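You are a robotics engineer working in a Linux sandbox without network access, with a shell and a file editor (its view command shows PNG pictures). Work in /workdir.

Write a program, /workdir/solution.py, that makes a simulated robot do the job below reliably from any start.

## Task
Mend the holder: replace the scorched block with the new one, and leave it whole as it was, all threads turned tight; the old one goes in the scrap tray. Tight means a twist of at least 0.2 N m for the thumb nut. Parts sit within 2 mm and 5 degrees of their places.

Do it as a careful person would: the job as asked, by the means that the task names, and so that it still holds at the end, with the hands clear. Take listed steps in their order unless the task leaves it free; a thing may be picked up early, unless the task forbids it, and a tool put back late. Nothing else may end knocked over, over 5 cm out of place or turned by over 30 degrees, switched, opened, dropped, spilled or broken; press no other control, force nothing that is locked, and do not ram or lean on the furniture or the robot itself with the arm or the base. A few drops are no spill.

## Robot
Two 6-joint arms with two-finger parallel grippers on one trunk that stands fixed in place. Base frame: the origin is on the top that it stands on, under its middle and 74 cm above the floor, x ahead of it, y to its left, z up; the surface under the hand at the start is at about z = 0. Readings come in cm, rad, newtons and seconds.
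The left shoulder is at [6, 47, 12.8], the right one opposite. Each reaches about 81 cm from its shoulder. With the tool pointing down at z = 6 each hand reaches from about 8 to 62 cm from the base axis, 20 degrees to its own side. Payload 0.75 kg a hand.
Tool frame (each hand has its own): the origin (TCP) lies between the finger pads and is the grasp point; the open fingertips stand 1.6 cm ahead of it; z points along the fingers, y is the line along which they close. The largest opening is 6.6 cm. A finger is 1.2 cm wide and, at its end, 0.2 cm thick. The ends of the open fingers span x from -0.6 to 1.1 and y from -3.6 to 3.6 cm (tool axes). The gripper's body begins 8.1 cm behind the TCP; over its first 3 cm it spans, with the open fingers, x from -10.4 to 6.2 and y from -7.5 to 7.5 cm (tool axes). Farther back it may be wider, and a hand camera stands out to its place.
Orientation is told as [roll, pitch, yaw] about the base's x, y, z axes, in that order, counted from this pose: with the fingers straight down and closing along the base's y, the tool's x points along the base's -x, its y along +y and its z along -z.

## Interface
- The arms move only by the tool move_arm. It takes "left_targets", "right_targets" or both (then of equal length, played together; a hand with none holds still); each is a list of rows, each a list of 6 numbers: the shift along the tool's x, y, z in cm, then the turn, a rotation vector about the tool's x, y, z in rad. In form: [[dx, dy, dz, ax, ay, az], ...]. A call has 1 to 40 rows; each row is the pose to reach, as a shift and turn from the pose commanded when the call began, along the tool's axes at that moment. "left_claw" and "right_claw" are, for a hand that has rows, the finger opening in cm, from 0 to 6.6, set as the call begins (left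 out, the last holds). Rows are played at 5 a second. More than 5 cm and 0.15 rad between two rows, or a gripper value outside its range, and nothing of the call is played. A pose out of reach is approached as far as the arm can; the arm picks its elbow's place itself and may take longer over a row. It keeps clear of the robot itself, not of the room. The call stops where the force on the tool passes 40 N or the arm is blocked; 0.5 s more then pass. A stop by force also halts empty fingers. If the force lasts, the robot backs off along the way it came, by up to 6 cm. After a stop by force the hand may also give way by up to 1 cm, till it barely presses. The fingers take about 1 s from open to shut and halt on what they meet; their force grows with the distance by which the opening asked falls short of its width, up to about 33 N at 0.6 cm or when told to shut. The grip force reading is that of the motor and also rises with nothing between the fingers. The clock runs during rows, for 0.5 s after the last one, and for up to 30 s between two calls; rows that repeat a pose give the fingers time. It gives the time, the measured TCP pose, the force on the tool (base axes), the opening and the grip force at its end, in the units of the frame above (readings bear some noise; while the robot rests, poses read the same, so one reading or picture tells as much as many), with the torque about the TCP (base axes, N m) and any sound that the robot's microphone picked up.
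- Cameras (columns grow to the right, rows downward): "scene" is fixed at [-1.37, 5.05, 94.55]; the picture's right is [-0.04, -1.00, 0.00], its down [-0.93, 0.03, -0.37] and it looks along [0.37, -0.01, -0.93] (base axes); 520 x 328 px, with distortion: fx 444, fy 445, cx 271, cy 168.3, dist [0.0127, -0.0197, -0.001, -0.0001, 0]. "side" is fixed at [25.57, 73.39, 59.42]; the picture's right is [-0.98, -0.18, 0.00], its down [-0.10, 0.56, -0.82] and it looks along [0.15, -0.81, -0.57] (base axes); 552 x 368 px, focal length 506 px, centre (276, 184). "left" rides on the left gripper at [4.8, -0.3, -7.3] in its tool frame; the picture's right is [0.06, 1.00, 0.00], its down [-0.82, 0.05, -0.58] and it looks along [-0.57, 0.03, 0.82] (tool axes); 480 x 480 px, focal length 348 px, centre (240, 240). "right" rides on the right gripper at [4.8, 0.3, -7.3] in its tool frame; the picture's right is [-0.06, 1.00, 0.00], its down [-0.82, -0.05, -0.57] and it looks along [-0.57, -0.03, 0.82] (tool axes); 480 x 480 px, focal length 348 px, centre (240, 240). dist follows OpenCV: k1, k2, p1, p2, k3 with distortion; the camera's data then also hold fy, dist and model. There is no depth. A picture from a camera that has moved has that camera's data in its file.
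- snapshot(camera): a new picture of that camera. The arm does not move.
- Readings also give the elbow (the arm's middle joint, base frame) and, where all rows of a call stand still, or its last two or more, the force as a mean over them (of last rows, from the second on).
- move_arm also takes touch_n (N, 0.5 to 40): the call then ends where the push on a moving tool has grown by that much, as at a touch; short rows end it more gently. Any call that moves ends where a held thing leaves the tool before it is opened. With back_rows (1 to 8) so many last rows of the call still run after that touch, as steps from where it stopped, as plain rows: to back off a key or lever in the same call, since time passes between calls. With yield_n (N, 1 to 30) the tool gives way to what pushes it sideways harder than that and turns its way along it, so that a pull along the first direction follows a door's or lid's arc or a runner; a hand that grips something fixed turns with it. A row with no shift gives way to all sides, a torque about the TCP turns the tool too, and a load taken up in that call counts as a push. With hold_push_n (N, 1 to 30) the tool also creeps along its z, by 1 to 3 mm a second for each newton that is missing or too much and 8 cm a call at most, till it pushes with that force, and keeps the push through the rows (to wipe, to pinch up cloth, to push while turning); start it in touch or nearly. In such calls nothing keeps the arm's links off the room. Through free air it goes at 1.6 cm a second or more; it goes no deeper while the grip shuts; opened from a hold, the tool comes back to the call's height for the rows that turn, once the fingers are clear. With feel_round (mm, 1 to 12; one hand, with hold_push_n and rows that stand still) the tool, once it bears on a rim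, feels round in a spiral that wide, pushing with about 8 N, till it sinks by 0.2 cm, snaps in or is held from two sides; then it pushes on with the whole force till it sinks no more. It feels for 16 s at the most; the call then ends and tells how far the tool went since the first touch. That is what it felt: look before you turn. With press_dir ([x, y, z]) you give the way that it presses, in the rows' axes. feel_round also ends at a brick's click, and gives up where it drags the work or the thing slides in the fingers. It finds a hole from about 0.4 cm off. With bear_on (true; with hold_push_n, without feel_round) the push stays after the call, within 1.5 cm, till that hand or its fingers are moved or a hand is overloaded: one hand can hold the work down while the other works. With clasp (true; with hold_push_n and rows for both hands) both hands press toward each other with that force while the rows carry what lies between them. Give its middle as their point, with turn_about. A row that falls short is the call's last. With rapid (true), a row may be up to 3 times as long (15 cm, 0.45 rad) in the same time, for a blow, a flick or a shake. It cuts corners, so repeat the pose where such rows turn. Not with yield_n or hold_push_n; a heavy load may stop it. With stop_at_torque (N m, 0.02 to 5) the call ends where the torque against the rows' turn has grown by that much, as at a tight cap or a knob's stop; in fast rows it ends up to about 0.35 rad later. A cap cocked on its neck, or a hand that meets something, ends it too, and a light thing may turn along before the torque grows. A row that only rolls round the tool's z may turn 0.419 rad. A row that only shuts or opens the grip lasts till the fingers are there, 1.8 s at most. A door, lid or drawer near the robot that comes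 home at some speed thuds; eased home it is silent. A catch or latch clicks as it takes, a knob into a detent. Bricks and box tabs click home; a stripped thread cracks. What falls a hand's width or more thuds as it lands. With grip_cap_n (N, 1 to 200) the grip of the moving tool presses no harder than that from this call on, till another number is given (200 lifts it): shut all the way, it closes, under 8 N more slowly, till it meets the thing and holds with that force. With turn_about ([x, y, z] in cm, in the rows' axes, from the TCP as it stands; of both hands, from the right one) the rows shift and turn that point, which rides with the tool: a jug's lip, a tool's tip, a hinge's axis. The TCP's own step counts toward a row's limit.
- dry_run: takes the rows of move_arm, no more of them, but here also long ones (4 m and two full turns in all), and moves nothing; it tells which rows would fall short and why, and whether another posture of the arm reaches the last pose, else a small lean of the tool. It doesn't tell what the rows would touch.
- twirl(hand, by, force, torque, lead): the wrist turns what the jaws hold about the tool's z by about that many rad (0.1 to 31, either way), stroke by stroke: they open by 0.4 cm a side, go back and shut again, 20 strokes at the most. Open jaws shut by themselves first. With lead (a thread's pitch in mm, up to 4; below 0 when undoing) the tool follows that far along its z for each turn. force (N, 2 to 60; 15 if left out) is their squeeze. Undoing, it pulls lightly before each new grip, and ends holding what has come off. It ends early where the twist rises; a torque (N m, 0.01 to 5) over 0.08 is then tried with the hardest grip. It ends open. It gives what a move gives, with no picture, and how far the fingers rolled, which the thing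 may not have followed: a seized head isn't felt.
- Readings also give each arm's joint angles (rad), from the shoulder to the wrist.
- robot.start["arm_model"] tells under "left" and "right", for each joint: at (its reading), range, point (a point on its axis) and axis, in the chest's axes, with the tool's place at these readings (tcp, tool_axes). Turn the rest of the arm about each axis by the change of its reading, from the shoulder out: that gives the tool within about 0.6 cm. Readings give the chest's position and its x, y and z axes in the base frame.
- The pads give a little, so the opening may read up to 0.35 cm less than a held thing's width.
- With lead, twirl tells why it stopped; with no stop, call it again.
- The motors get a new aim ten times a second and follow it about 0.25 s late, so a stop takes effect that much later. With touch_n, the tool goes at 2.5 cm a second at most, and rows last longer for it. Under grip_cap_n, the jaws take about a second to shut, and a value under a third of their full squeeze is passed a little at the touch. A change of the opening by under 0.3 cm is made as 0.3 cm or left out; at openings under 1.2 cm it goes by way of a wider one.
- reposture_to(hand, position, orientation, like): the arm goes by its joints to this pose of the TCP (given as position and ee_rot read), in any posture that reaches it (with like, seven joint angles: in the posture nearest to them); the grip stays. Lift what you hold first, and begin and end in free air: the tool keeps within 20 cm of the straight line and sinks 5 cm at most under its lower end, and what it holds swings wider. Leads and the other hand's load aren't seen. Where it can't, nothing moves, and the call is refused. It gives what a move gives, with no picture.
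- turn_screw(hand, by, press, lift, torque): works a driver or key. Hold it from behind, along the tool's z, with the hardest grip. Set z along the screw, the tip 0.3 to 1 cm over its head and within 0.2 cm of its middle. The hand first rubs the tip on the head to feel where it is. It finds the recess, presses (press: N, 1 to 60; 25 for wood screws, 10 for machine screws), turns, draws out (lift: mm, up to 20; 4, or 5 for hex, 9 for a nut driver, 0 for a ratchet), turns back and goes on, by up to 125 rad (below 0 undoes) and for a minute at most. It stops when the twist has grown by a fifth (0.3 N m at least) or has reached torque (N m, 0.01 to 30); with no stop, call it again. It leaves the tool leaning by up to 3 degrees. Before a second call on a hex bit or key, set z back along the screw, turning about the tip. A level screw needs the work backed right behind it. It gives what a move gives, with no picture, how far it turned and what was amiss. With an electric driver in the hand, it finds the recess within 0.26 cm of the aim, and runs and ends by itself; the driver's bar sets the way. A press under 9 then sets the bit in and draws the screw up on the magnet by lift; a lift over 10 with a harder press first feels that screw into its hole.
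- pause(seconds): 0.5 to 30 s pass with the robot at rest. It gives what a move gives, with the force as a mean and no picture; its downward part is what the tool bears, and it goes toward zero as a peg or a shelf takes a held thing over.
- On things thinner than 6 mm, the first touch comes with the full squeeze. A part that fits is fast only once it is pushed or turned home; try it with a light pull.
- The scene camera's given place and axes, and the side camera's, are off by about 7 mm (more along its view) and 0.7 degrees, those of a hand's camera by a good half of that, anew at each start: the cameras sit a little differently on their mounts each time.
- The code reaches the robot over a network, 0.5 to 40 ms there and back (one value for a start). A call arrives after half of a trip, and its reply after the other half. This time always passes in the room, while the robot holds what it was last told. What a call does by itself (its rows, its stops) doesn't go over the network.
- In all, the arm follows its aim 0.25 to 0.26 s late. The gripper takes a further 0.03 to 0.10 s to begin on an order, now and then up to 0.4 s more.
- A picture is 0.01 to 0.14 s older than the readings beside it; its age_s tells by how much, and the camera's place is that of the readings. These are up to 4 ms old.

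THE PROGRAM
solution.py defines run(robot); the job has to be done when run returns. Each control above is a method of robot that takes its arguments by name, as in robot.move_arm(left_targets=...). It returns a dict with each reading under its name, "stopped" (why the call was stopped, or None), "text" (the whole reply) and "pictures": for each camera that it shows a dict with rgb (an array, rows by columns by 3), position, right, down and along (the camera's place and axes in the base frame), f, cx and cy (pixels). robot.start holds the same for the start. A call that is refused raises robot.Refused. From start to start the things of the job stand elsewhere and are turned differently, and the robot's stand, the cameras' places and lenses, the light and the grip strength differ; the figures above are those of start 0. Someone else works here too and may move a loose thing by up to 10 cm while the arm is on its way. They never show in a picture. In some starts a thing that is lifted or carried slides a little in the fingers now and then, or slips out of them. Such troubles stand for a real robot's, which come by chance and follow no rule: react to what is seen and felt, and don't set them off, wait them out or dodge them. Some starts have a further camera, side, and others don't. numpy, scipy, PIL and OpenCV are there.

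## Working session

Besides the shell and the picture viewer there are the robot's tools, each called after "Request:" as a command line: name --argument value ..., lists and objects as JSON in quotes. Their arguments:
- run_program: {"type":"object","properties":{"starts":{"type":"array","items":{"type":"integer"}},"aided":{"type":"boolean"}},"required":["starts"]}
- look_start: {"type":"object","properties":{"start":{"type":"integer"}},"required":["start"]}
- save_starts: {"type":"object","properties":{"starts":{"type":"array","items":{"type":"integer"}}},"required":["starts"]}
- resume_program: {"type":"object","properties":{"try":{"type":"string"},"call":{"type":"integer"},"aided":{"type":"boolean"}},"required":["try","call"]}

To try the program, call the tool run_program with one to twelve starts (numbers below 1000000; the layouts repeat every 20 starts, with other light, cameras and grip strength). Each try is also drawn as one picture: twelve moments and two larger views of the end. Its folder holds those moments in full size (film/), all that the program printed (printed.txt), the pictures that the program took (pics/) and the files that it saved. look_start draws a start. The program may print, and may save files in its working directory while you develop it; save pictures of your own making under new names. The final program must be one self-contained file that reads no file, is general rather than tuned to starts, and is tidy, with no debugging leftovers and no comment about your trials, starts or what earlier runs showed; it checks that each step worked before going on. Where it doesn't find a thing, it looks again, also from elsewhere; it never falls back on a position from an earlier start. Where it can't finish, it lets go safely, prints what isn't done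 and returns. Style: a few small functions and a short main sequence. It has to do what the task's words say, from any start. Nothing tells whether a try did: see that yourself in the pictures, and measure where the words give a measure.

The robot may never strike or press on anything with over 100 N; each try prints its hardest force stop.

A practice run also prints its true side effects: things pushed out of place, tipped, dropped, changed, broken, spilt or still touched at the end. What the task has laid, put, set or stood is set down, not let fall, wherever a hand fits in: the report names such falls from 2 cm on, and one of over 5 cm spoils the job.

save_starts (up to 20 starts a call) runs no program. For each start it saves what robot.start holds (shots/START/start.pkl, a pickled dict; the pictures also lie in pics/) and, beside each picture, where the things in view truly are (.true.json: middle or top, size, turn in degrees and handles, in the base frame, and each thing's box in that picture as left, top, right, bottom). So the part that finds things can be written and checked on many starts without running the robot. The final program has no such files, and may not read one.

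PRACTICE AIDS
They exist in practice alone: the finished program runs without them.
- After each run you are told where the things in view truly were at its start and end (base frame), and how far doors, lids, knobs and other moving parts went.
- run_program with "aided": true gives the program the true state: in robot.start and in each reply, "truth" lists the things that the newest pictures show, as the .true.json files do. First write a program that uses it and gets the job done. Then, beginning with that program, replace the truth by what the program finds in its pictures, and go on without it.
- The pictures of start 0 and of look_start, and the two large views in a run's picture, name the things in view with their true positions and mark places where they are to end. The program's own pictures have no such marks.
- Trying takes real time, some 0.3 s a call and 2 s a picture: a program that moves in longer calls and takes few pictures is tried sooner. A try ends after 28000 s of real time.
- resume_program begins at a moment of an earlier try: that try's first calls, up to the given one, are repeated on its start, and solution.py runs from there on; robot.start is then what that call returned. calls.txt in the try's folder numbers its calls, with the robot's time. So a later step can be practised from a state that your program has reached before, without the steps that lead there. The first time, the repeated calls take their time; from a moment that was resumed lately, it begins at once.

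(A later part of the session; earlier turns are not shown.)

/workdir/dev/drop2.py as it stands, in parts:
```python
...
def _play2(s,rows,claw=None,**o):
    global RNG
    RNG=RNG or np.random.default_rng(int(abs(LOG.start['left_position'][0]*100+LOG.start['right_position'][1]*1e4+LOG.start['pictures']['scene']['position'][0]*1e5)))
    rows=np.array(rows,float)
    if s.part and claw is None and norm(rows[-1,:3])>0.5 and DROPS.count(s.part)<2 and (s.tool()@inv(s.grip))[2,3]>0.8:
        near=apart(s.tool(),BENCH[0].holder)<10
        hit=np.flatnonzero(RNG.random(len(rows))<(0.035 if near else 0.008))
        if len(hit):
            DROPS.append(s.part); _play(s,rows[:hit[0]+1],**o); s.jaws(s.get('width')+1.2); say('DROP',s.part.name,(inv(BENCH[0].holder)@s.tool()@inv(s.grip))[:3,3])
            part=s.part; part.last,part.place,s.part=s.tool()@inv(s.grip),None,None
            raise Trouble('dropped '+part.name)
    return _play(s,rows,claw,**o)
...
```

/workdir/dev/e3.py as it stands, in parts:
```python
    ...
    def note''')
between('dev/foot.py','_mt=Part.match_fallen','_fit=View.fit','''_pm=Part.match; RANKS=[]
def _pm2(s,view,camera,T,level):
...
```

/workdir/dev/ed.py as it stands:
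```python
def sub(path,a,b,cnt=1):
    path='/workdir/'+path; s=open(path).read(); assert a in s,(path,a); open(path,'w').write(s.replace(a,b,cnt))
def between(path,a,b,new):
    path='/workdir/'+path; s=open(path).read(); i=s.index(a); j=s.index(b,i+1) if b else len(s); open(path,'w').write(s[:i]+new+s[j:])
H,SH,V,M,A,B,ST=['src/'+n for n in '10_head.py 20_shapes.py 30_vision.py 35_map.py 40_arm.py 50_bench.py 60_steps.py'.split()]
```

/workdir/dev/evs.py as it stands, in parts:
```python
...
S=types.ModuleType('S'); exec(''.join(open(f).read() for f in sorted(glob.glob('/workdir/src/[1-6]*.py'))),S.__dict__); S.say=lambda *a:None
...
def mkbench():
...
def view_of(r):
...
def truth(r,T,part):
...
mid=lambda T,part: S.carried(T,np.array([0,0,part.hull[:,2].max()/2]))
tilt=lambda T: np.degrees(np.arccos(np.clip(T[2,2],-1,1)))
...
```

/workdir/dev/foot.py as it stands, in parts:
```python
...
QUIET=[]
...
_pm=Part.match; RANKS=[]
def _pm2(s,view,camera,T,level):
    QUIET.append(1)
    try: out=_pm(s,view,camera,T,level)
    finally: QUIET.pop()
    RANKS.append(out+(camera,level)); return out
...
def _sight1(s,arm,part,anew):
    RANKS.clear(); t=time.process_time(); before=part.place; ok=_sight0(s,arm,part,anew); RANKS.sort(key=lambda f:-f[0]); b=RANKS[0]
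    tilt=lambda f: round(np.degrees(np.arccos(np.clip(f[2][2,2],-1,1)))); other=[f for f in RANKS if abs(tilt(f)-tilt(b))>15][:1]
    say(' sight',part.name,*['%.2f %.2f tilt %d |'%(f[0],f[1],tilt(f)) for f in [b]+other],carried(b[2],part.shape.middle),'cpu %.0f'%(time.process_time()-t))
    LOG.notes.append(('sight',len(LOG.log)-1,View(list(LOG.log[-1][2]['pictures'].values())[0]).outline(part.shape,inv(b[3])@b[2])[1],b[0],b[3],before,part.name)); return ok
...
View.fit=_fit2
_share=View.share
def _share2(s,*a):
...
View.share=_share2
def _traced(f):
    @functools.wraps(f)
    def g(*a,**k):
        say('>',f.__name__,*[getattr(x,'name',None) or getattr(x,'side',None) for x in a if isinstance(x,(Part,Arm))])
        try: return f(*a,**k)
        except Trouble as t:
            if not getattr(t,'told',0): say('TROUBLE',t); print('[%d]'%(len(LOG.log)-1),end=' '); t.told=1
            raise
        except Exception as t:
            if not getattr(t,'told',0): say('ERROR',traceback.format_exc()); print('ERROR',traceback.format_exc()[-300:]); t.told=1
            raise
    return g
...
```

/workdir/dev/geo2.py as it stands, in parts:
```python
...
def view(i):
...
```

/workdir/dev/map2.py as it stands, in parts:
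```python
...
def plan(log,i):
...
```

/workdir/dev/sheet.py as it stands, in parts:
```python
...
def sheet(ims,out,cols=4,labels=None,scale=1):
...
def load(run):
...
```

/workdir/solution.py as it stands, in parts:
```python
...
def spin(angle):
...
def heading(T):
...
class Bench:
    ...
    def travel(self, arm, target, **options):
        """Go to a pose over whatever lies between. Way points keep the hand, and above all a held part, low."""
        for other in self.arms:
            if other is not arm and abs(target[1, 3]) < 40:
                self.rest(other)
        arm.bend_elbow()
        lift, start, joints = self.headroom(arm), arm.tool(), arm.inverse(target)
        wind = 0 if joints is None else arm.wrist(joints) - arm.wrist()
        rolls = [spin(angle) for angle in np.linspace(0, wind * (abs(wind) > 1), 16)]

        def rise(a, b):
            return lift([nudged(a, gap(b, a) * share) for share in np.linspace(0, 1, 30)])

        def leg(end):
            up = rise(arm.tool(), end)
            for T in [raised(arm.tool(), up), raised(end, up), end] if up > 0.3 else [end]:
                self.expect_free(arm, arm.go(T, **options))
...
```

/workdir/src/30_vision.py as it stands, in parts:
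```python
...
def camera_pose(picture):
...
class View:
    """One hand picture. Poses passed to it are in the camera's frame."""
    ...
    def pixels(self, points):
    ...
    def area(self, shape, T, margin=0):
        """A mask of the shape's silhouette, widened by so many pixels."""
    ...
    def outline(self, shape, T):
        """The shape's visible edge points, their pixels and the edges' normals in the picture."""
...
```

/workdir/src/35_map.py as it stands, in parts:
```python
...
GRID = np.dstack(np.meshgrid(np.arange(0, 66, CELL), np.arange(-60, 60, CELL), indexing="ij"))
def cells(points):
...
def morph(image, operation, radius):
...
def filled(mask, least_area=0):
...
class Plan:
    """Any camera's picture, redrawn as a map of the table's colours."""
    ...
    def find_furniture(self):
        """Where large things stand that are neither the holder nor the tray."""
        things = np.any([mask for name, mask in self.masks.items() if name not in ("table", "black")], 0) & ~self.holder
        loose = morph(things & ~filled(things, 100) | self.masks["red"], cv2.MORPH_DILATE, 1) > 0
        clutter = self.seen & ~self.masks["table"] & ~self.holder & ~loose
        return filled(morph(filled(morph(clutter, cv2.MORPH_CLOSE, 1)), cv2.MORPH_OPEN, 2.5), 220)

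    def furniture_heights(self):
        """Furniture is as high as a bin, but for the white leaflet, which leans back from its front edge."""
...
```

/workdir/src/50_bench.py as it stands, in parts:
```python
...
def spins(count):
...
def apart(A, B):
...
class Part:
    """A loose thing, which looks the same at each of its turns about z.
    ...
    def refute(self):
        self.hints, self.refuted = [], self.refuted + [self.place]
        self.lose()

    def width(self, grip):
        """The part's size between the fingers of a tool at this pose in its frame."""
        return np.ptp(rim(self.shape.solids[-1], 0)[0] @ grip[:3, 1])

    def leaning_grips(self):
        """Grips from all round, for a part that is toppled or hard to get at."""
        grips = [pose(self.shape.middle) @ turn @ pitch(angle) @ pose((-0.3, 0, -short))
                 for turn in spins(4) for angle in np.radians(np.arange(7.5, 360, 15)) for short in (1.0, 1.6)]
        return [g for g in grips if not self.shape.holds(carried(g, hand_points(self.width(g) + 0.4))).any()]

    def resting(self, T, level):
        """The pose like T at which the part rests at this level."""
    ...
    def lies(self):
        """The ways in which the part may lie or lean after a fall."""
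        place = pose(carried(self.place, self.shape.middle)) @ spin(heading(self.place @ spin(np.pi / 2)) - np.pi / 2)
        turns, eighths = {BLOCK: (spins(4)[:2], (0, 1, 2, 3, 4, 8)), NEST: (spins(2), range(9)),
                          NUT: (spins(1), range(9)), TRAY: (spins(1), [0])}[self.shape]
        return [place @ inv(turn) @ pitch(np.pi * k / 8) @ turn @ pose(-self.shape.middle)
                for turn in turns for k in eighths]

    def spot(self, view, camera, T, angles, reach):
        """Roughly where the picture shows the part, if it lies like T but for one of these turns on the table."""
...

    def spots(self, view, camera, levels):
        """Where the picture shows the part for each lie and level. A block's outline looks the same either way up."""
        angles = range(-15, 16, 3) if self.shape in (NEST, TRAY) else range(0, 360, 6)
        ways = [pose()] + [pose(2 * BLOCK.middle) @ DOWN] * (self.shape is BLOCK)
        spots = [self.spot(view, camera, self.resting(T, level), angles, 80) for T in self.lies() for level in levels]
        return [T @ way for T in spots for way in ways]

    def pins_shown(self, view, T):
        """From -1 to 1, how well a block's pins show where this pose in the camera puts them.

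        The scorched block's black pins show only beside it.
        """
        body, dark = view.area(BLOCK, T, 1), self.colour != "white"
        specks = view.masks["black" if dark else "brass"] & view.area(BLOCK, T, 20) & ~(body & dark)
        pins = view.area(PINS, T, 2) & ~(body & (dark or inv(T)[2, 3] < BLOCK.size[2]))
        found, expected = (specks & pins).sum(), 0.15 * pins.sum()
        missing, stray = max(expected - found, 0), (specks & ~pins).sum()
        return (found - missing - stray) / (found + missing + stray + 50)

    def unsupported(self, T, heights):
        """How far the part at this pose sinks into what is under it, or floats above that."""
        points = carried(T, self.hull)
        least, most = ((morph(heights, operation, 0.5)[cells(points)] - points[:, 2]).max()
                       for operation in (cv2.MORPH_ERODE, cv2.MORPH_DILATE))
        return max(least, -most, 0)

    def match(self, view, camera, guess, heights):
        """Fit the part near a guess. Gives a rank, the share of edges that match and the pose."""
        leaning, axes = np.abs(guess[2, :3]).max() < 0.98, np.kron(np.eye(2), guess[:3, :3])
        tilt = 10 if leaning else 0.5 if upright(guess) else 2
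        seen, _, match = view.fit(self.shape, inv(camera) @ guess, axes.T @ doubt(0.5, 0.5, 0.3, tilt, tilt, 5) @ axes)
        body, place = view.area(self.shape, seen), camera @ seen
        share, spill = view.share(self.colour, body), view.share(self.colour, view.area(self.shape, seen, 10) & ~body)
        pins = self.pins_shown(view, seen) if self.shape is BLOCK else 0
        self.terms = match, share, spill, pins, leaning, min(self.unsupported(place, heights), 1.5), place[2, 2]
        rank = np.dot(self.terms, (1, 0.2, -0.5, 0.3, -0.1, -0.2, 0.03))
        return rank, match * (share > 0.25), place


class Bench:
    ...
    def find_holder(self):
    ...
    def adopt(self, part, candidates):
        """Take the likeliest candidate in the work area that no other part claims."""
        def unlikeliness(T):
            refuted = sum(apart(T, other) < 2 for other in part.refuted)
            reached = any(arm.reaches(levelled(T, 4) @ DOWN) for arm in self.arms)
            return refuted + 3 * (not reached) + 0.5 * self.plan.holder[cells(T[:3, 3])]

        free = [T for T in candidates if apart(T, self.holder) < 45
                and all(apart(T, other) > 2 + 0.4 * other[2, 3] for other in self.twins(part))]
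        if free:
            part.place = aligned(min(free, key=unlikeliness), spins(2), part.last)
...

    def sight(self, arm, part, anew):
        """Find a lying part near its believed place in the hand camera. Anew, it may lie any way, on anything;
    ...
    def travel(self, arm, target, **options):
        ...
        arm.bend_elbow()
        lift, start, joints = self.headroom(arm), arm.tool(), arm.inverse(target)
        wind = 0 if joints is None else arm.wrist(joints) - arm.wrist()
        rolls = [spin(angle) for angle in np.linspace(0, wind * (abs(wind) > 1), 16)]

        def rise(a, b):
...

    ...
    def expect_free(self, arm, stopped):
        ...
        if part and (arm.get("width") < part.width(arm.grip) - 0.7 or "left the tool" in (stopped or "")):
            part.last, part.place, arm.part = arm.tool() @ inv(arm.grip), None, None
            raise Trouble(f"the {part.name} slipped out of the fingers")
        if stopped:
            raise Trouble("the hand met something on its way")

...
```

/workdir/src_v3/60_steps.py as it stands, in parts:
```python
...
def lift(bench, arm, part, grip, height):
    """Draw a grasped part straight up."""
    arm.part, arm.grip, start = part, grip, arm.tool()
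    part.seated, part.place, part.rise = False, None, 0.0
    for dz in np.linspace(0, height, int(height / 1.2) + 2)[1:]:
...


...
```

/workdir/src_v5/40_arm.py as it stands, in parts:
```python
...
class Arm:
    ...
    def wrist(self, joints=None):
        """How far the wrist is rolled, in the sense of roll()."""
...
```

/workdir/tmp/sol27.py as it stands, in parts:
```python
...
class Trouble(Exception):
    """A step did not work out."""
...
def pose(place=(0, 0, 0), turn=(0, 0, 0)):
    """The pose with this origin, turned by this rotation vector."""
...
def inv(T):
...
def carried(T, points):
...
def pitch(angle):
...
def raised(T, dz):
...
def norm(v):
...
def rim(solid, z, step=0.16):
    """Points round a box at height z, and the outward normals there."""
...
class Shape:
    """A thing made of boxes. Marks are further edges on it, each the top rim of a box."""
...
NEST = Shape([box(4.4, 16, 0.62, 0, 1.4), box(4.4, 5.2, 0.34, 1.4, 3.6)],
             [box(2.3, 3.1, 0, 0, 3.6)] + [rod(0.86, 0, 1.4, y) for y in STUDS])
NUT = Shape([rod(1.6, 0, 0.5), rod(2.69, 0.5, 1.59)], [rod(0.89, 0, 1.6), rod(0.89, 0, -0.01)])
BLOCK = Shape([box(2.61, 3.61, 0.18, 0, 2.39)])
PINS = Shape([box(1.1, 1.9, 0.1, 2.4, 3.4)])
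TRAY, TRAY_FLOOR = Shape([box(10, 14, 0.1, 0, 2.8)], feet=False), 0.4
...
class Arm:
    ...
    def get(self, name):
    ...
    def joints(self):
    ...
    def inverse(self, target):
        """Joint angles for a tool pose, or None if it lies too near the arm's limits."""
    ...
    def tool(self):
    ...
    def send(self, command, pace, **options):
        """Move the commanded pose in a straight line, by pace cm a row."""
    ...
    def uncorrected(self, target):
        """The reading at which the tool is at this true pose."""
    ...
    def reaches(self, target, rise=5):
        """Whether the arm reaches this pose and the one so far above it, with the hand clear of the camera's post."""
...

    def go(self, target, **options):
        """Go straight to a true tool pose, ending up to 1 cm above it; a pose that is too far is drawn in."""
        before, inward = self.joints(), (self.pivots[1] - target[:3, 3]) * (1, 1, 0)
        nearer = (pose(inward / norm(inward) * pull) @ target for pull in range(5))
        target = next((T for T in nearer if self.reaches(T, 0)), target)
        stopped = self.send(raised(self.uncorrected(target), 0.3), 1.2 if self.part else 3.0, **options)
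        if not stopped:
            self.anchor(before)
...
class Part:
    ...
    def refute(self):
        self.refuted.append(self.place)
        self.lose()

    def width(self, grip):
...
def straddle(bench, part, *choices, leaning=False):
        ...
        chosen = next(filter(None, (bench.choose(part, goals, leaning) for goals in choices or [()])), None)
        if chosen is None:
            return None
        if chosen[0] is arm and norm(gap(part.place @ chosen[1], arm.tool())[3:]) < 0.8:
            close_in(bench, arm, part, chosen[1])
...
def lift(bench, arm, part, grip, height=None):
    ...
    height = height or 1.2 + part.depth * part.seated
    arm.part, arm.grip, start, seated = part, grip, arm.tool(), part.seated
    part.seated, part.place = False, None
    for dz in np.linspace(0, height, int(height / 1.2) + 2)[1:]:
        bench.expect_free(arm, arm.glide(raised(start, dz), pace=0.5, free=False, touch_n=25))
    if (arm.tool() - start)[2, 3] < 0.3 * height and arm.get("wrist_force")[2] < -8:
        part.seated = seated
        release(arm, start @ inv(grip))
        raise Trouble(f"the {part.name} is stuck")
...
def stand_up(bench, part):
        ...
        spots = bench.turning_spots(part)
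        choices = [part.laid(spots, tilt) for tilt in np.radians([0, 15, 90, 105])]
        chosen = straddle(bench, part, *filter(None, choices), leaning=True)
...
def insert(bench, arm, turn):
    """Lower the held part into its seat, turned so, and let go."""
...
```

```bash
cd /workdir && python3 - <<'E'
import sys; sys.path.insert(0,'dev')
from ed import *
sub(B,'''        turns, eighths = {BLOCK: (spins(4)[:2], (0, 1, 2, 3, 4, 8)), NEST: (spins(2), range(9)),
                          NUT: (spins(1), range(9)), TRAY: (spins(1), [0])}[self.shape]
        return [place @ inv(turn) @ pitch(np.pi * k / 8) @ turn @ pose(-self.shape.middle)
                for turn in turns for k in eighths]
''','''        tips = {BLOCK: [(0, k, 0) for k in (0, 1, 2, 4, 8)] + [(k, 0, 0) for k in (1, 2, 3, 4)], TRAY: [(0, 0, 0)],
                NEST: [(0, k, 0) for k in range(-7, 9)], NUT: [(0, k, 0) for k in range(9)]}[self.shape]
        return [place @ pose(turn=np.multiply(tip, np.pi / 8)) @ pose(-self.shape.middle) for tip in tips]
''')
between(B,"    def spots(self","    def pins_shown",'''    def spots(self, view, camera, levels):
        """Where the picture shows the part for each lie and level. A block looks much alike on its four long sides."""
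        angles, middle = range(-15, 16, 3) if self.shape in (NEST, TRAY) else range(0, 360, 6), pose(self.shape.middle)
        ways = [middle @ pitch(k * np.pi / 2) @ inv(middle) for k in range(4 if self.shape is BLOCK else 1)]
        spots = [self.spot(view, camera, self.resting(T, level), angles, 80) for T in self.lies() for level in levels]
        return [T @ way for T in spots for way in ways]

''')
sub(B,"(1, 0.2, -0.5, 0.3, -0.1, -0.2, 0.03)","(1, 0.2, -0.5, 0.4, -0.1, -0.2, 0.03)")
E
cat > dev/ev1.py <<'E'
import sys; sys.path.insert(0,'/workdir/dev')
from evs import *
from sheet import sheet
import cv2
ims=[];lab=[]
for arg in sys.argv[1:]:
    run,calls=arg.split('/'); R={r['call']:r for r in pickle.load(open('/workdir/tmp/sights_%s.pkl'%run,'rb'))}; b=mkbench()
    for c in map(int,calls.split(',')):
        r=R[c]; part=b.parts[r['index']]; part.place,part.level=r['before'],r['level']; v=view_of(r)
        if part.shape is S.NUT: part.rise=part.depth
        b.look=lambda arm:(v,r['camera']); b.heights=lambda p=None:r['heights']; b.holder=r['holder']; F=[]; m=S.Part.match
        def mm(s,*a):
            o=m(s,*a); F.append((o,s.terms)); return o
        S.Part.match=mm; ok=b.sight(None,part,True); S.Part.match=m; t=truth(r,part.place,part)
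        good=lambda T: np.linalg.norm(mid(T,part)-t['centre'])<0.8 and abs(tilt(T)-t['tilt'])<12
        last=F[-1]; F.sort(key=lambda f:-f[0][0]); G=[f for f in F if good(f[0][2])][:1]; W=[f for f in F if not good(f[0][2])][:1]
        print(run,c,ok,good(part.place),t['centre'],t['tilt'])
        for tag,L in (('good',G),('wrong',W)):
            for f in L:
                print('    ',tag,'%.2f tilt %.0f'%(f[0][0],tilt(f[0][2])),mid(f[0][2],part),np.array(f[1],float),'SEAT'*(f is last))
                px=v.outline(S.Shape(part.solids,part.shape.marks),S.inv(r['camera'])@f[0][2])[1]
                p=v.pixels(S.carried(S.inv(r['camera']),np.array(t['centre']))); x,y=np.clip(np.int32(p)-80,0,320)
                rgb=cv2.resize(v.rgb[y:y+160,x:x+160],None,fx=1.5,fy=1.5,interpolation=cv2.INTER_CUBIC)
                for p in (px+0.5-(x,y))*1.5: cv2.circle(rgb,tuple(np.int32(p).tolist()),1,(255,0,255),-1)
                ims.append(rgb); lab.append('%s %d %s'%(run[3:],c,tag))
sheet(ims,'/workdir/view/a.png',min(6,len(ims)),lab)
E
export OMP_NUM_THREADS=1 OPENBLAS_NUM_THREADS=1; python3 dev/ev1.py 27_1/236,419,426,455 27_18/285,419,500 27_12/261 27_3/131 27_10/519
```

```text
27_1 236 True False [24.6  5.   3.1] 0
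     good 0.62 tilt 0 [24.65  5.06  2.85] [ 0.73  0.88  0.03 -0.63  0.    0.25  1.  ] 
     wrong 0.88 tilt 19 [24.56  4.5   3.84] [0.79 0.82 0.   0.   1.   0.   0.94] 
27_1 419 True True [23.9  5.2  3.5] 82
     good 1.15 tilt 85 [23.97  5.2   3.3 ] [0.82 0.82 0.08 0.8  1.   0.09 0.09] 
     wrong 0.74 tilt 114 [24.65  4.8   3.69] [ 0.66  0.71  0.31  0.53  1.    0.   -0.41] 
27_1 426 True True [23.9  5.2  3.5] 82
     good 1.14 tilt 85 [23.94  5.24  3.46] [0.8  0.85 0.1  0.79 1.   0.   0.09] 
     wrong 0.74 tilt 69 [23.8   5.18  3.69] [0.43 0.8  0.16 0.79 1.   0.   0.36] 
27_1 455 True True [23.9  5.2  3.5] 82
     good 1.15 tilt 85 [23.91  5.3   3.47] [0.81 0.85 0.09 0.79 1.   0.   0.09] 
     wrong 0.72 tilt 67 [23.58  5.35  4.04] [0.42 0.78 0.15 0.76 1.   0.01 0.39] 
27_18 285 False True [ 21.7 -12.    1.6] 90
     good 0.43 tilt 91 [ 21.81 -12.19   1.6 ] [ 0.46  0.4   0.02 -0.27  0.    0.   -0.02] 
     wrong 0.54 tilt 86 [ 24.35 -12.55   2.52] [0.34 0.26 0.05 0.82 1.   0.31 0.06] 
27_18 419 True False [23.5 -3.   3.7] 90
     good 0.59 tilt 88 [23.36 -2.98  3.7 ] [ 0.74  0.77  0.13 -0.56  0.    0.05  0.03] 
     wrong 0.69 tilt 0 [23.67 -2.79  4.05] [ 0.84  0.76  0.1  -0.67  0.    0.05  1.  ] 
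27_18 500 True True [24.4  3.6  3.7] 90
     good 0.92 tilt 90 [24.3   3.55  3.73] [ 0.75  0.86  0.28  0.37  0.    0.02 -0.  ] 
     wrong 0.72 tilt 89 [24.42  3.68  4.56] [0.65 0.85 0.24 0.29 1.   0.   0.02] 
27_12 261 True False [ 31.4 -11.8   1.8] 90
     good 0.84 tilt 90 [ 31.01 -11.43   1.32] [0.42 0.81 0.12 0.81 0.   0.   0.  ] 
     wrong 1.01 tilt 90 [ 30.4  -11.55   1.81] [ 0.7   0.9   0.04  0.4   0.    0.01 -0.  ] 
27_3 131 True False [28.2 10.4  5.1] 90
     good 0.81 tilt 90 [28.28 10.33  5.06] [0.68 0.73 0.   0.   0.   0.07 0.  ] 
     wrong 0.86 tilt 90 [27.98 11.62  7.25] [0.76 0.5  0.   0.   0.   0.   0.01] 
27_10 519 True False [24.5 -0.8  6.6] 62
     good 0.43 tilt 67 [24.45 -0.68  7.07] [0.43 0.8  0.   0.   1.   0.35 0.39] 
     wrong 0.72 tilt 27 [24.35 -0.64  6.86] [0.68 0.81 0.   0.   1.   0.28 0.89] 
```

View /workdir/view/a.png

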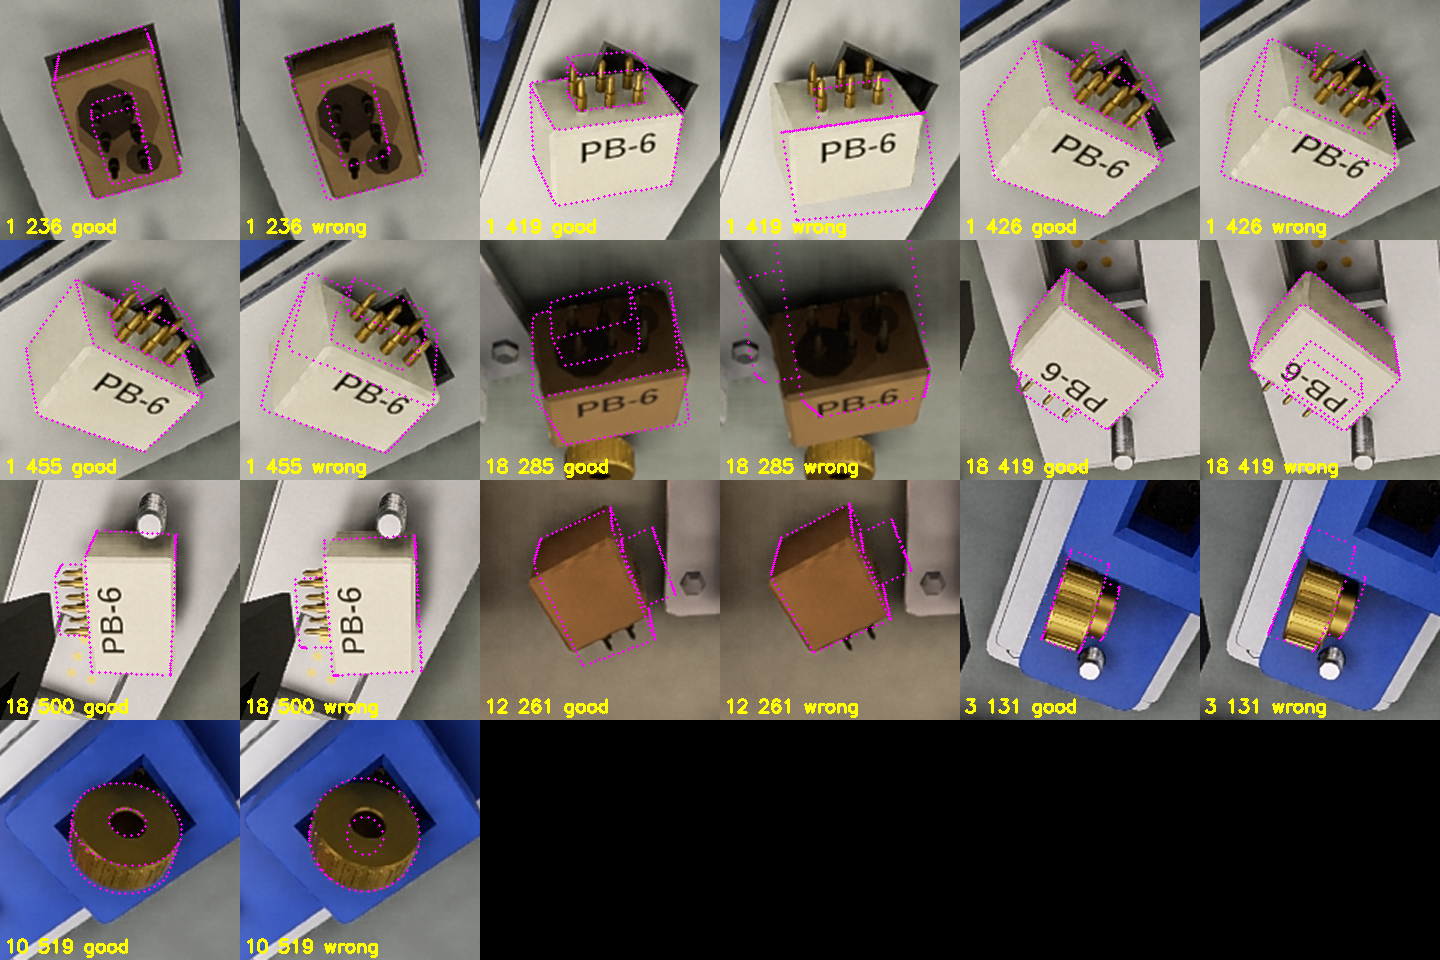

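```bash
cd /workdir && python3 - <<'E'
import sys; sys.path.insert(0,'dev')
from ed import *
between(B,"    def pins_shown(","    def unsupported(",'''    def pins_shown(self, view, T):
        """From -1 to 1, how well a block's pins show where this pose in the camera puts them.

        The scorched block's pins are black, so they show only beside it, as thin lines.
        """
        dark = self.colour != "white"
        pins = view.area(PINS, T, 2) & ~(view.area(BLOCK, T, 1) & (dark or inv(T)[2, 3] < BLOCK.size[2]))
        specks = cv2.morphologyEx(np.uint8(view.masks["black" if dark else "brass"]), cv2.MORPH_TOPHAT, np.ones((9, 9)))
        found, expected = float(specks[pins].sum()), 0.06 * pins.sum()
        return (found - expected) / (found + expected + 20)

''')
sub(B,"(1, 0.2, -0.5, 0.4, -0.1, -0.2, 0.03)","(1, 0.5, -0.5, 0.4, -0.1, -0.2, 0.03)")
E
export OMP_NUM_THREADS=1 OPENBLAS_NUM_THREADS=1; python3 dev/ev1.py 27_1/236,419 27_18/285,295,315,419,500 27_12/244,261,301 27_3/131; python3 dev/evs.py 27_1 27_12 27_3 27_0 > tmp/e1.txt 2>&1 & python3 dev/evs.py 27_18 27_10 27_7 > tmp/e2.txt 2>&1 &
```

```text
27_1 236 True True [24.6  5.   3.1] 0
     good 1.14 tilt 0 [24.65  5.06  2.85] [0.73 0.88 0.03 0.   0.   0.25 1.  ] 
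     wrong 1.13 tilt 19 [24.56  4.5   3.84] [0.79 0.82 0.   0.   1.   0.   0.94] 
27_1 419 True True [23.9  5.2  3.5] 82
     good 1.33 tilt 85 [23.97  5.2   3.3 ] [0.82 0.82 0.08 0.62 1.   0.09 0.09] 
     wrong 1.04 tilt 22 [24.34  4.64  3.7 ] [ 0.95  0.81  0.08 -0.46  1.    0.07  0.92] 
27_18 285 False True [ 21.7 -12.    1.6] 90
     good 0.52 tilt 91 [ 21.56 -12.18   2.07] [ 0.41  0.36  0.01  0.    0.    0.31 -0.01] 
     wrong 0.67 tilt 89 [ 20.81 -12.15   1.63] [0.48 0.4  0.02 0.   0.   0.   0.02] 
27_18 295 True True [ 21.7 -12.    1.6] 90
     good 1.15 tilt 88 [ 21.74 -12.08   1.77] [0.71 0.87 0.06 0.08 0.   0.   0.03] 
     wrong 1.12 tilt 11 [ 21.28 -12.05   2.03] [0.79 0.82 0.01 0.   1.   0.06 0.98] 
27_18 315 True False [ 21.2 -12.3   1.3] 90
     good 1.20 tilt 88 [ 21.34 -12.32   1.42] [0.74 0.88 0.02 0.09 0.   0.02 0.03] 
     wrong 1.21 tilt 115 [ 20.62 -12.14   1.73] [ 0.71  0.9   0.15  0.58  1.    0.   -0.42] 
27_18 419 True True [23.5 -3.   3.7] 90
     good 1.07 tilt 88 [23.36 -2.98  3.7 ] [0.74 0.77 0.13 0.06 0.   0.05 0.03] 
     wrong 1.05 tilt 0 [23.67 -2.79  4.05] [ 0.84  0.76  0.1  -0.35  0.    0.05  1.  ] 
27_18 500 True True [24.4  3.6  3.7] 90
     good 1.33 tilt 90 [24.3   3.74  4.34] [0.88 0.88 0.25 0.6  1.   0.   0.  ] 
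     wrong 1.10 tilt 89 [24.42  3.68  4.56] [0.65 0.85 0.24 0.62 1.   0.   0.02] 
27_12 244 True True [ 31.4 -11.8   1.8] 90
     good 1.22 tilt 90 [ 31.02 -11.88   1.56] [0.71 0.94 0.03 0.28 0.   0.27 0.01] 
     wrong 0.91 tilt 91 [ 30.41 -11.62   1.59] [ 0.7   0.94  0.01 -0.51  0.    0.24 -0.02] 
27_12 261 True False [ 31.4 -11.8   1.8] 90
     good 1.23 tilt 89 [ 31.04 -11.9    1.77] [0.75 0.91 0.01 0.11 0.   0.06 0.01] 
     wrong 1.38 tilt 90 [ 30.4  -11.55   1.81] [ 0.7   0.9   0.04  0.64  0.    0.01 -0.  ] 
27_12 301 True False [ 31.4 -11.8   1.8] 90
     good 1.17 tilt 89 [ 31.01 -11.91   1.83] [0.7  0.92 0.01 0.04 0.   0.   0.01] 
     wrong 1.25 tilt 90 [ 30.42 -11.57   1.78] [ 0.57  0.93  0.05  0.61  0.    0.04 -0.01] 
27_3 131 True True [28.2 10.4  5.1] 90
     good 1.03 tilt 90 [28.28 10.33  5.06] [0.68 0.73 0.   0.   0.   0.07 0.  ] 
     wrong 1.01 tilt 90 [27.98 11.62  7.25] [0.76 0.5  0.   0.   0.   0.   0.01] 
```

```bash
cd /workdir && python3 - <<'E'
import sys; sys.path.insert(0,'dev')
from ed import *
sub(B,"view.area(BLOCK, T, 1) &","view.area(BLOCK, T, 3) &")
E
sleep 520; cat tmp/e?.txt | sed 's/array//' | grep -v "nut.*62)"
```

```text
27_1 301 scorched block track False tilt 0 [ 13.33 -18.28   1.69] true (([  7.7, -20.6,   1.7]), 0) old 0 False [0.07 0.   0.08 0.   0.   0.03 1.  ]
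27_1 302 scorched block anew False tilt 0 [ 13.33 -18.28   1.69] true (([  7.7, -20.6,   1.7]), 0) old 0 False [ 0.37  0.51  0.17 -0.15  1.    0.05  0.94]
27_1 61
27_12 261 scorched block anew True tilt 90 [ 30.4  -11.55   1.81] true (([ 31.4, -11.8,   1.8]), 90) old 0 False [ 0.7   0.9   0.04  0.64  0.    0.01 -0.  ]
27_12 301 scorched block anew True tilt 90 [ 30.42 -11.57   1.78] true (([ 31.4, -11.8,   1.8]), 90) old 0 False [ 0.57  0.93  0.05  0.61  0.    0.04 -0.01]
27_12 9
27_3 14
27_0 370 new block anew True tilt 176 [61.91 30.41  0.66] true (([32.1,  9.8,  3.1]), 0) old 86 True [ 0.55  0.92  0.4   0.    0.    1.5  -1.  ]
27_0 29
27_18 298 scorched block track True tilt 12 [ 21.2  -11.99   1.75] true (([ 21.7, -12. ,   1.6]), 90) old 0 True [0.96 0.98 0.05 0.   0.   0.34 0.98]
27_18 300 scorched block track True tilt 15 [ 21.21 -12.02   1.78] true (([ 21.7, -12. ,   1.6]), 90) old 0 True [0.91 0.98 0.13 0.51 1.   0.08 0.  ]
27_18 315 scorched block anew True tilt 115 [ 20.62 -12.14   1.73] true (([ 21.2, -12.3,   1.3]), 90) old 88 True [ 0.71  0.9   0.15  0.58  1.    0.   -0.42]
27_18 318 scorched block track True tilt 0 [ 20.83 -12.21   1.9 ] true (([ 21.2, -12.3,   1.3]), 90) old 93 True [0.88 0.45 0.01 0.23 0.   0.   1.  ]
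27_18 320 scorched block track True tilt 0 [ 20.85 -12.2    1.96] true (([ 21.2, -12.3,   1.3]), 90) old 93 True [ 0.9   0.46  0.   -0.54  0.    0.    1.  ]
27_18 476 new block anew False tilt 0 [24.69 -1.86  3.1 ] true (([24.3,  2.6,  3.7]), 90) old 0 False [ 0.42  0.53  0.24  0.39  1.    0.09 -0.09]
27_18 33
27_10 52
27_7 289 new block anew False tilt 0 [51.73  9.8   5.66] true (([30. ,  0.9,  3.7]), 90) old 0 False [ 0.5   0.    0.    0.    0.    0.17 -0.01]
27_7 303 new block anew False tilt 0 [64.74 25.59  1.7 ] true (([30. ,  0.9,  3.7]), 90) old 0 False [ 0.56  0.    0.    0.    1.    1.5  -0.71]
27_7 314 new block anew False tilt 0 [64.74 25.46  1.7 ] true (([30. ,  0.9,  3.7]), 90) old 0 False [ 0.51  0.    0.    0.    1.    1.5  -0.75]
27_7 322 new block anew False tilt 0 [60.66 12.65 17.26] true (([30. ,  0.9,  3.7]), 90) old 0 False [ 0.47  0.    0.   -0.17  0.    0.63 -0.  ]
27_7 333 new block anew False tilt 0 [64.61 25.72  1.7 ] true (([30. ,  0.9,  3.7]), 90) old 0 False [ 0.53  0.    0.    0.    1.    1.5  -0.74]
27_7 344 new block anew False tilt 0 [64.62 25.72  1.7 ] true (([30. ,  0.9,  3.7]), 90) old 0 False [ 0.51  0.    0.    0.    1.    1.5  -0.74]
27_7 352 new block anew False tilt 0 [60.92 12.53 17.7 ] true (([30. ,  0.9,  3.7]), 90) old 0 False [ 0.41  0.    0.    0.    0.    0.16 -0.02]
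27_7 360 new block anew False tilt 0 [53.4  12.22  7.24] true (([30. ,  0.9,  3.7]), 90) old 0 False [ 0.62  0.    0.   -0.49  0.    0.22 -0.02]
27_7 14
```

```bash
cd /workdir && cat > dev/bump.py <<'E'
import sys; sys.path.insert(0,'/workdir/dev')
from evs import *
from sheet import load
for run,cs in (('27:1',(246,281,547,693)),('27:18',(412,430,441))):
    log=load(run); print([(t['name'],t.get('centre'),t.get('size'),t.get('yaw')) for t in log[0][2]['truth'] if 'bin' in t['name'] or 'leaf' in t['name']])
    for c in cs:
        n,k,o=log[c]; s='left' if 'left_targets' in k else 'right'
        T=S.pose(o[s+'_position'],S.Rotation.from_euler('xyz',o[s+'_ee_rot']).as_rotvec())@S.DOWN
        print(run,c,s,T[:3,3],'x',T[:3,0],'z',T[:3,2],'elbow',o[s+'_elbow'],'F',o[s+'_wrist_force'],np.array(k[s+'_targets'][-1]),(o['stopped'] or '')[:70])
        print('      corners',[S.carried(T,np.array([x,y,-8.1])).round(0).tolist() for x in (-10.4,6.2) for y in (-7.5,7.5)])
E
python3 dev/bump.py
```

```text
[('test holder leaflet', [56.0, -1.1, 13.3], [42.0, 19.3, 26.5], -89.0)]
27:1 246 right [26.7   4.61  6.64] x [-0.82 -0.11  0.57] z [-0.57  0.07 -0.82] elbow [21.99, -21.99, 20.1] F [-2.1, -4.2, -0.1] [-0.93  0.73  1.22  0.36  0.17  0.25] 
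      corners [[40.0, -2.0, 6.0], [39.0, 13.0, 8.0], [27.0, -4.0, 16.0], [26.0, 11.0, 18.0]]
27:1 281 right [ 15.15 -18.32   3.38] x [ 0.77 -0.19 -0.61] z [-0.58  0.17 -0.79] elbow [13.71, -37.7, 40.91] F [0.3, -0.3, 2.1] [ 0.85  0.52  1.3  -0.01 -0.01  0.02] stopped in row 3 (right hand): the force on the tool changed by as muc
      corners [[14.0, -10.0, 16.0], [10.0, -25.0, 16.0], [27.0, -14.0, 6.0], [23.0, -28.0, 6.0]]
27:1 547 left [34.01 38.34  1.93] x [-0.39 -0.87  0.32] z [-0.15 -0.28 -0.95] elbow [15.61, 46.1, 41.78] F [-0.8, 1.2, 9.2] [-0.58  0.06  1.78 -0.01 -0.    0.  ] 
      corners [[46.0, 47.0, 6.0], [32.0, 53.0, 6.0], [40.0, 32.0, 11.0], [26.0, 38.0, 12.0]]
27:1 693 left [33.16 38.84  3.31] x [-0.33 -0.81  0.5 ] z [-0.25 -0.43 -0.87] elbow [16.59, 47.08, 41.52] F [-1.8, 1.5, 9.4] [-0.69  0.09  0.39 -0.01  0.   -0.  ] 
      corners [[45.0, 48.0, 5.0], [32.0, 54.0, 6.0], [40.0, 34.0, 13.0], [26.0, 40.0, 14.0]]
[('test holder leaflet', [51.8, 7.5, 13.3], [42.0, 19.3, 26.5], -108.0), ('parts bin', [32.0, -57.0, 5.0], [14.0, 21.0, 10.0], -92.0)]
27:18 412 left [20.93 -3.51  8.85] x [0.24 0.78 0.57] z [ 0.45  0.43 -0.78] elbow [9.0, 17.21, 19.0] F [0.0, -0.1, 1.2] [ 0.26  0.28 -1.27  0.06 -0.07 -3.14] 
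      corners [[8.0, -12.0, 7.0], [21.0, -19.0, 11.0], [12.0, 1.0, 17.0], [25.0, -6.0, 21.0]]
27:18 430 right [23.74 -2.    5.52] x [ 0.66 -0.76 -0.  ] z [ 0.02  0.02 -1.  ] elbow [13.1, -28.49, 36.09] F [-0.9, -1.5, -0.7] [-0.26 -0.33 -1.29  0.02 -0.01 -0.01] 
      corners [[22.0, 11.0, 14.0], [11.0, 1.0, 13.0], [33.0, -2.0, 14.0], [22.0, -12.0, 13.0]]
27:18 441 left [20.89 -4.38  8.17] x [ 0.29 -0.91 -0.29] z [ 0.52  0.41 -0.75] elbow [8.3, 16.8, 16.98] F [-1.0, 2.2, -0.8] [ 0.41  1.23  1.04  0.04 -0.06 -3.13] 
      corners [[20.0, 2.0, 22.0], [8.0, 1.0, 13.0], [25.0, -13.0, 17.0], [12.0, -14.0, 8.0]]
```

```bash
cd /workdir && cat > dev/hm.py <<'E'
import sys; sys.path.insert(0,'/workdir/dev')
from evs import *
from sheet import load,sheet
import cv2
ims=[]
for arg in sys.argv[1:]:
    run,c=arg.split('/'); log=load(run); c=int(c)
    while 'scene' not in log[c][2].get('pictures',{}): c-=1
    p=log[c][2]['pictures']['scene']; p0=log[0][2]['pictures']['scene']; H=S.Plan(p0,S.camera_pose(p0)).find_holder(); P=S.Plan(p,S.camera_pose(p),H); h=P.furniture_heights()
    ims+= [p['rgb'],np.ascontiguousarray(P.rgb[::-1,::-1]),np.uint8(np.dstack([h*9,P.seen*60,P.furniture*120]))[::-1,::-1]]
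sheet(ims,'/workdir/view/a.png',3)
E
python3 dev/hm.py 27:1/506 27:2/330
```

```text
(no output)
```

View /workdir/view/a.png

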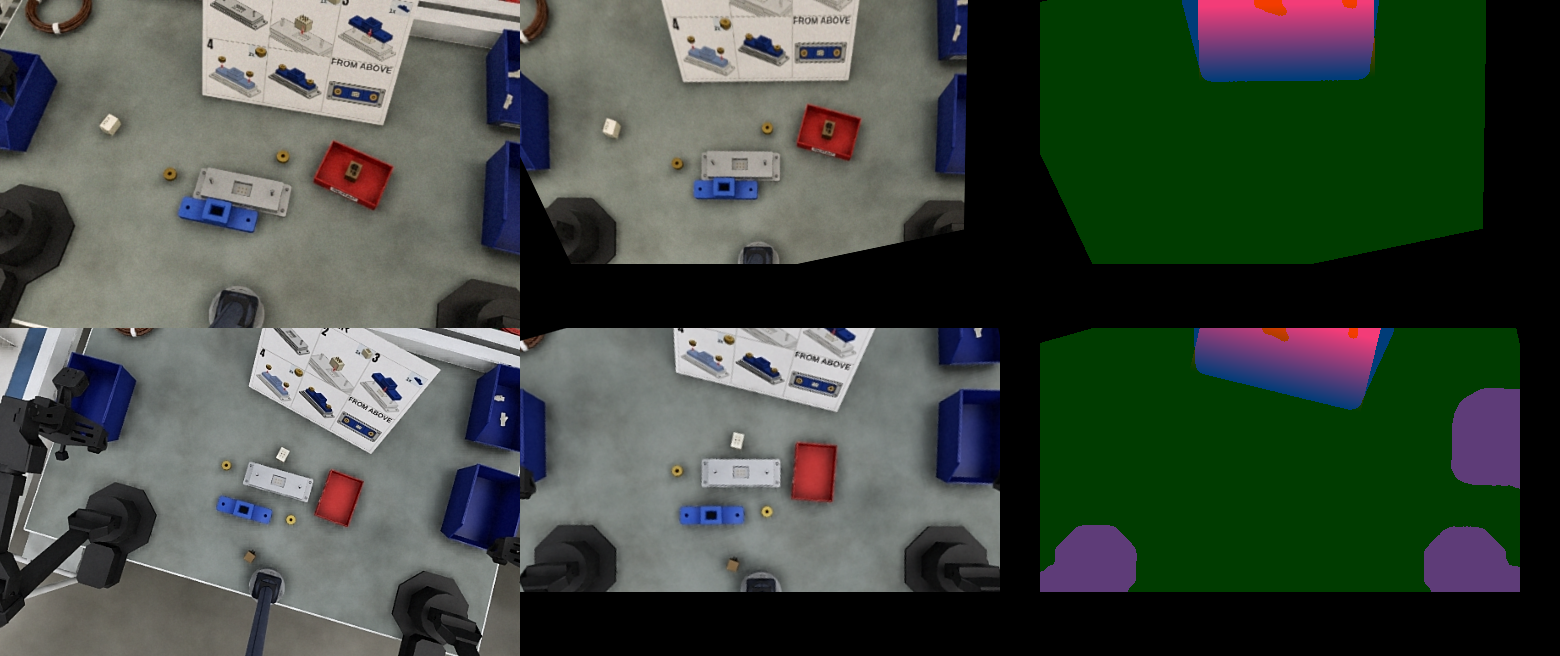

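```bash
cd /workdir && python3 - <<'E'
import sys; sys.path.insert(0,'dev')
from ed import *
sub(M,'''        """Where large things stand that are neither the holder nor the tray."""''','''        """Where large things stand, but for the holder and the tray. At the sides they may be cut off, or unseen."""''')
sub(M,'''        return filled(morph(filled(morph(clutter, cv2.MORPH_CLOSE, 1)), cv2.MORPH_OPEN, 2.5), 220)
''','''        bulky, side = morph(filled(morph(clutter, cv2.MORPH_CLOSE, 1)), cv2.MORPH_OPEN, 2.5) > 0, np.abs(GRID[..., 1])
        return filled(bulky, 220) | bulky & (side > 38) | (side > np.where(self.seen, 55, 45))
''')
# hints
sub(B,'''            return refuted + 3 * (not reached) + 0.5 * self.plan.holder[cells(T[:3, 3])]

        free = [T for T in candidates if apart''','''            strayed = sum(0.04 * apart(T, hint) or 0.6 for hint in part.hints)
            return refuted + 3 * (not reached) + strayed + 0.5 * self.plan.holder[cells(T[:3, 3])]

        free = [T for T in candidates + part.hints if apart''')
sub(B,'''        """Take the likeliest candidate in the work area that no other part claims."""''','''        """Take the likeliest candidate in the work area that no other part claims, or else the place of a slip."""''')
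sub(B,'''            part.last, part.place, arm.part = arm.tool() @ inv(arm.grip), None, None
''','''            part.last, part.place, arm.part = arm.tool() @ inv(arm.grip), None, None
            part.hints = [part.last]
''')
sub(B,'''        self.hints, self.refuted = [], self.refuted + [self.place]
''','''        self.refuted.append(self.place)
        self.hints = [hint for hint in self.hints if apart(hint, self.place) > 2]
''')
sub(ST,'''    part.seated, part.place = False, None
''','''    part.seated, part.place, part.hints = False, None, []
''')
sub(ST,'''    arm.part, arm.grip, start, seated = part, grip, arm.tool(), part.seated
''','''    arm.part, arm.grip, start = part, grip, arm.tool()
''')
sub(ST,'''        part.seated = seated
''','''        part.seated = apart(start @ inv(grip), bench.holder @ part.seat) < 0.6
''')
# grips
sub(B,'''        return np.ptp(rim(self.shape.solids[-1], 0)[0] @ grip[:3, 1])
''','''        return np.ptp(self.shape.hull[np.abs(self.shape.hull[:, 1]) < 2.61] @ grip[:3, 1])
''')
sub(B,'''        grips = [pose(self.shape.middle) @ turn @ pitch(angle) @ pose((-0.3, 0, -short))
                 for turn in spins(4) for angle''','''        ways = [pose(self.shape.middle) @ turn for turn in spins(4)]
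        ways += [pose(NUT.size * (0, 0, 0.5), (angle, 0, 0)) for angle in (np.pi / 2, -np.pi / 2) if self.shape is NUT]
        grips = [way @ pitch(angle) @ pose((-0.3, 0, -short))
                 for way in ways for angle''')
sub(ST,"[0, 15, 90, 105]","[0, 15, 30, 90, 105]")
sub(ST,'''        if chosen is None:
            raise Trouble(f"there is no room''','''        if chosen is None:
            part.refute()
            raise Trouble(f"there is no room''')
# wind
sub(A,'''    def go(self, target, **options):
        """Go straight to a true tool pose, ending up to 1 cm above it; a pose that is too far is drawn in."""
        before, inward = self.joints(), (self.pivots[1] - target[:3, 3]) * (1, 1, 0)
        nearer = (pose(inward / norm(inward) * pull) @ target for pull in range(5))
        target = next((T for T in nearer if self.reaches(T, 0)), target)
        stopped = self.send(raised(self.uncorrected(target), 0.3), 1.2 if self.part else 3.0, **options)
''','''    def drawn_in(self, target):
        """The pose itself or, if that is out of reach, one up to 4 cm nearer to the shoulder or farther from it."""
        inward = (self.pivots[1] - target[:3, 3]) * (1, 1, 0)
        near = (pose(inward / norm(inward) * pull) @ target for pull in (0, 1, 2, 3, 4, -2, -4))
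        return next((T for T in near if self.reaches(T, 0)), target)

    def go(self, target, **options):
        """Go straight to a true tool pose, ending up to 1 cm above it."""
        before, command = self.joints(), raised(self.uncorrected(self.drawn_in(target)), 0.3)
        stopped = self.send(command, 1.2 if self.part else 3.0, **options)
''')
sub(B,"arm.tool(), arm.inverse(target)\n","arm.tool(), arm.inverse(arm.uncorrected(arm.drawn_in(target)))\n")
sub('dev/drop2.py',"None,None\n","None,None; part.hints=[part.last]\n")
between('dev/foot.py',"_share=View.share","def _traced","")
sub('dev/foot.py','''def _pm2(s,view,camera,T,level):
    QUIET.append(1)
    try: out=_pm(s,view,camera,T,level)''','''def _pm2(s,view,camera,T,heights):
    QUIET.append(1); level=0
    try: out=_pm(s,view,camera,T,heights)''')
sub('dev/foot.py',"b=RANKS[0]\n","b=RANKS[0] if not ok else min(RANKS,key=lambda f:np.abs(f[2]-part.place)[:3,2:].sum())\n")
E
python3 dev/calls.py 27:18 408 412; python3 dev/hm.py 27:1/506 27:2/330 27:18/100
```

```text
408 snap right
409 r 16 [ 40.24 -16.06 -13.55   0.01   0.02   1.2 ]  P [25.15, -47.07, 23.4] j6 -0.03 F [0.4, 0.9, -1.8] Tz -0.02 w 6.58 
410 l 19 [  1.67 -50.38  15.7   -0.78   0.38   2.3 ] {'claw': 6.6} P [21.16, -3.38, 8.68] j6 -1.192 F [-0.7, 3.1, 1.4] Tz 0.01 w 6.43 
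411 snap left
412 l 25 [ 0.26  0.28 -1.27  0.06 -0.07 -3.14] {'claw': 6.6} P [20.93, -3.51, 8.85] j6 -0.726 F [0.0, -0.1, 1.2] Tz -0.08 w 6.43 
```

```bash
cd /workdir && cp src_v5/40_arm.py src/40_arm.py && python3 - <<'E'
import sys; sys.path.insert(0,'dev')
from ed import *
sub(B,"arm.tool(), arm.inverse(arm.uncorrected(arm.drawn_in(target)))\n","arm.tool(), arm.inverse(target)\n")
sub(B,'''        wind = 0 if joints is None else arm.wrist(joints) - arm.wrist()
''','''        wrist = heading(spin(arm.wrist()) @ inv(start) @ target) if joints is None else arm.wrist(joints)
        wind = wrist - arm.wrist()
''')
E
awk 'length>120{print FILENAME": "FNR}' src/*.py; cat src/[1-6]*.py dev/foot.py dev/drop2.py > solution.py; python3 -c "import solution"; python3 dev/hm.py 27:1/506 27:2/330 27:18/100 27:12/1
```

```text
(no output)
```

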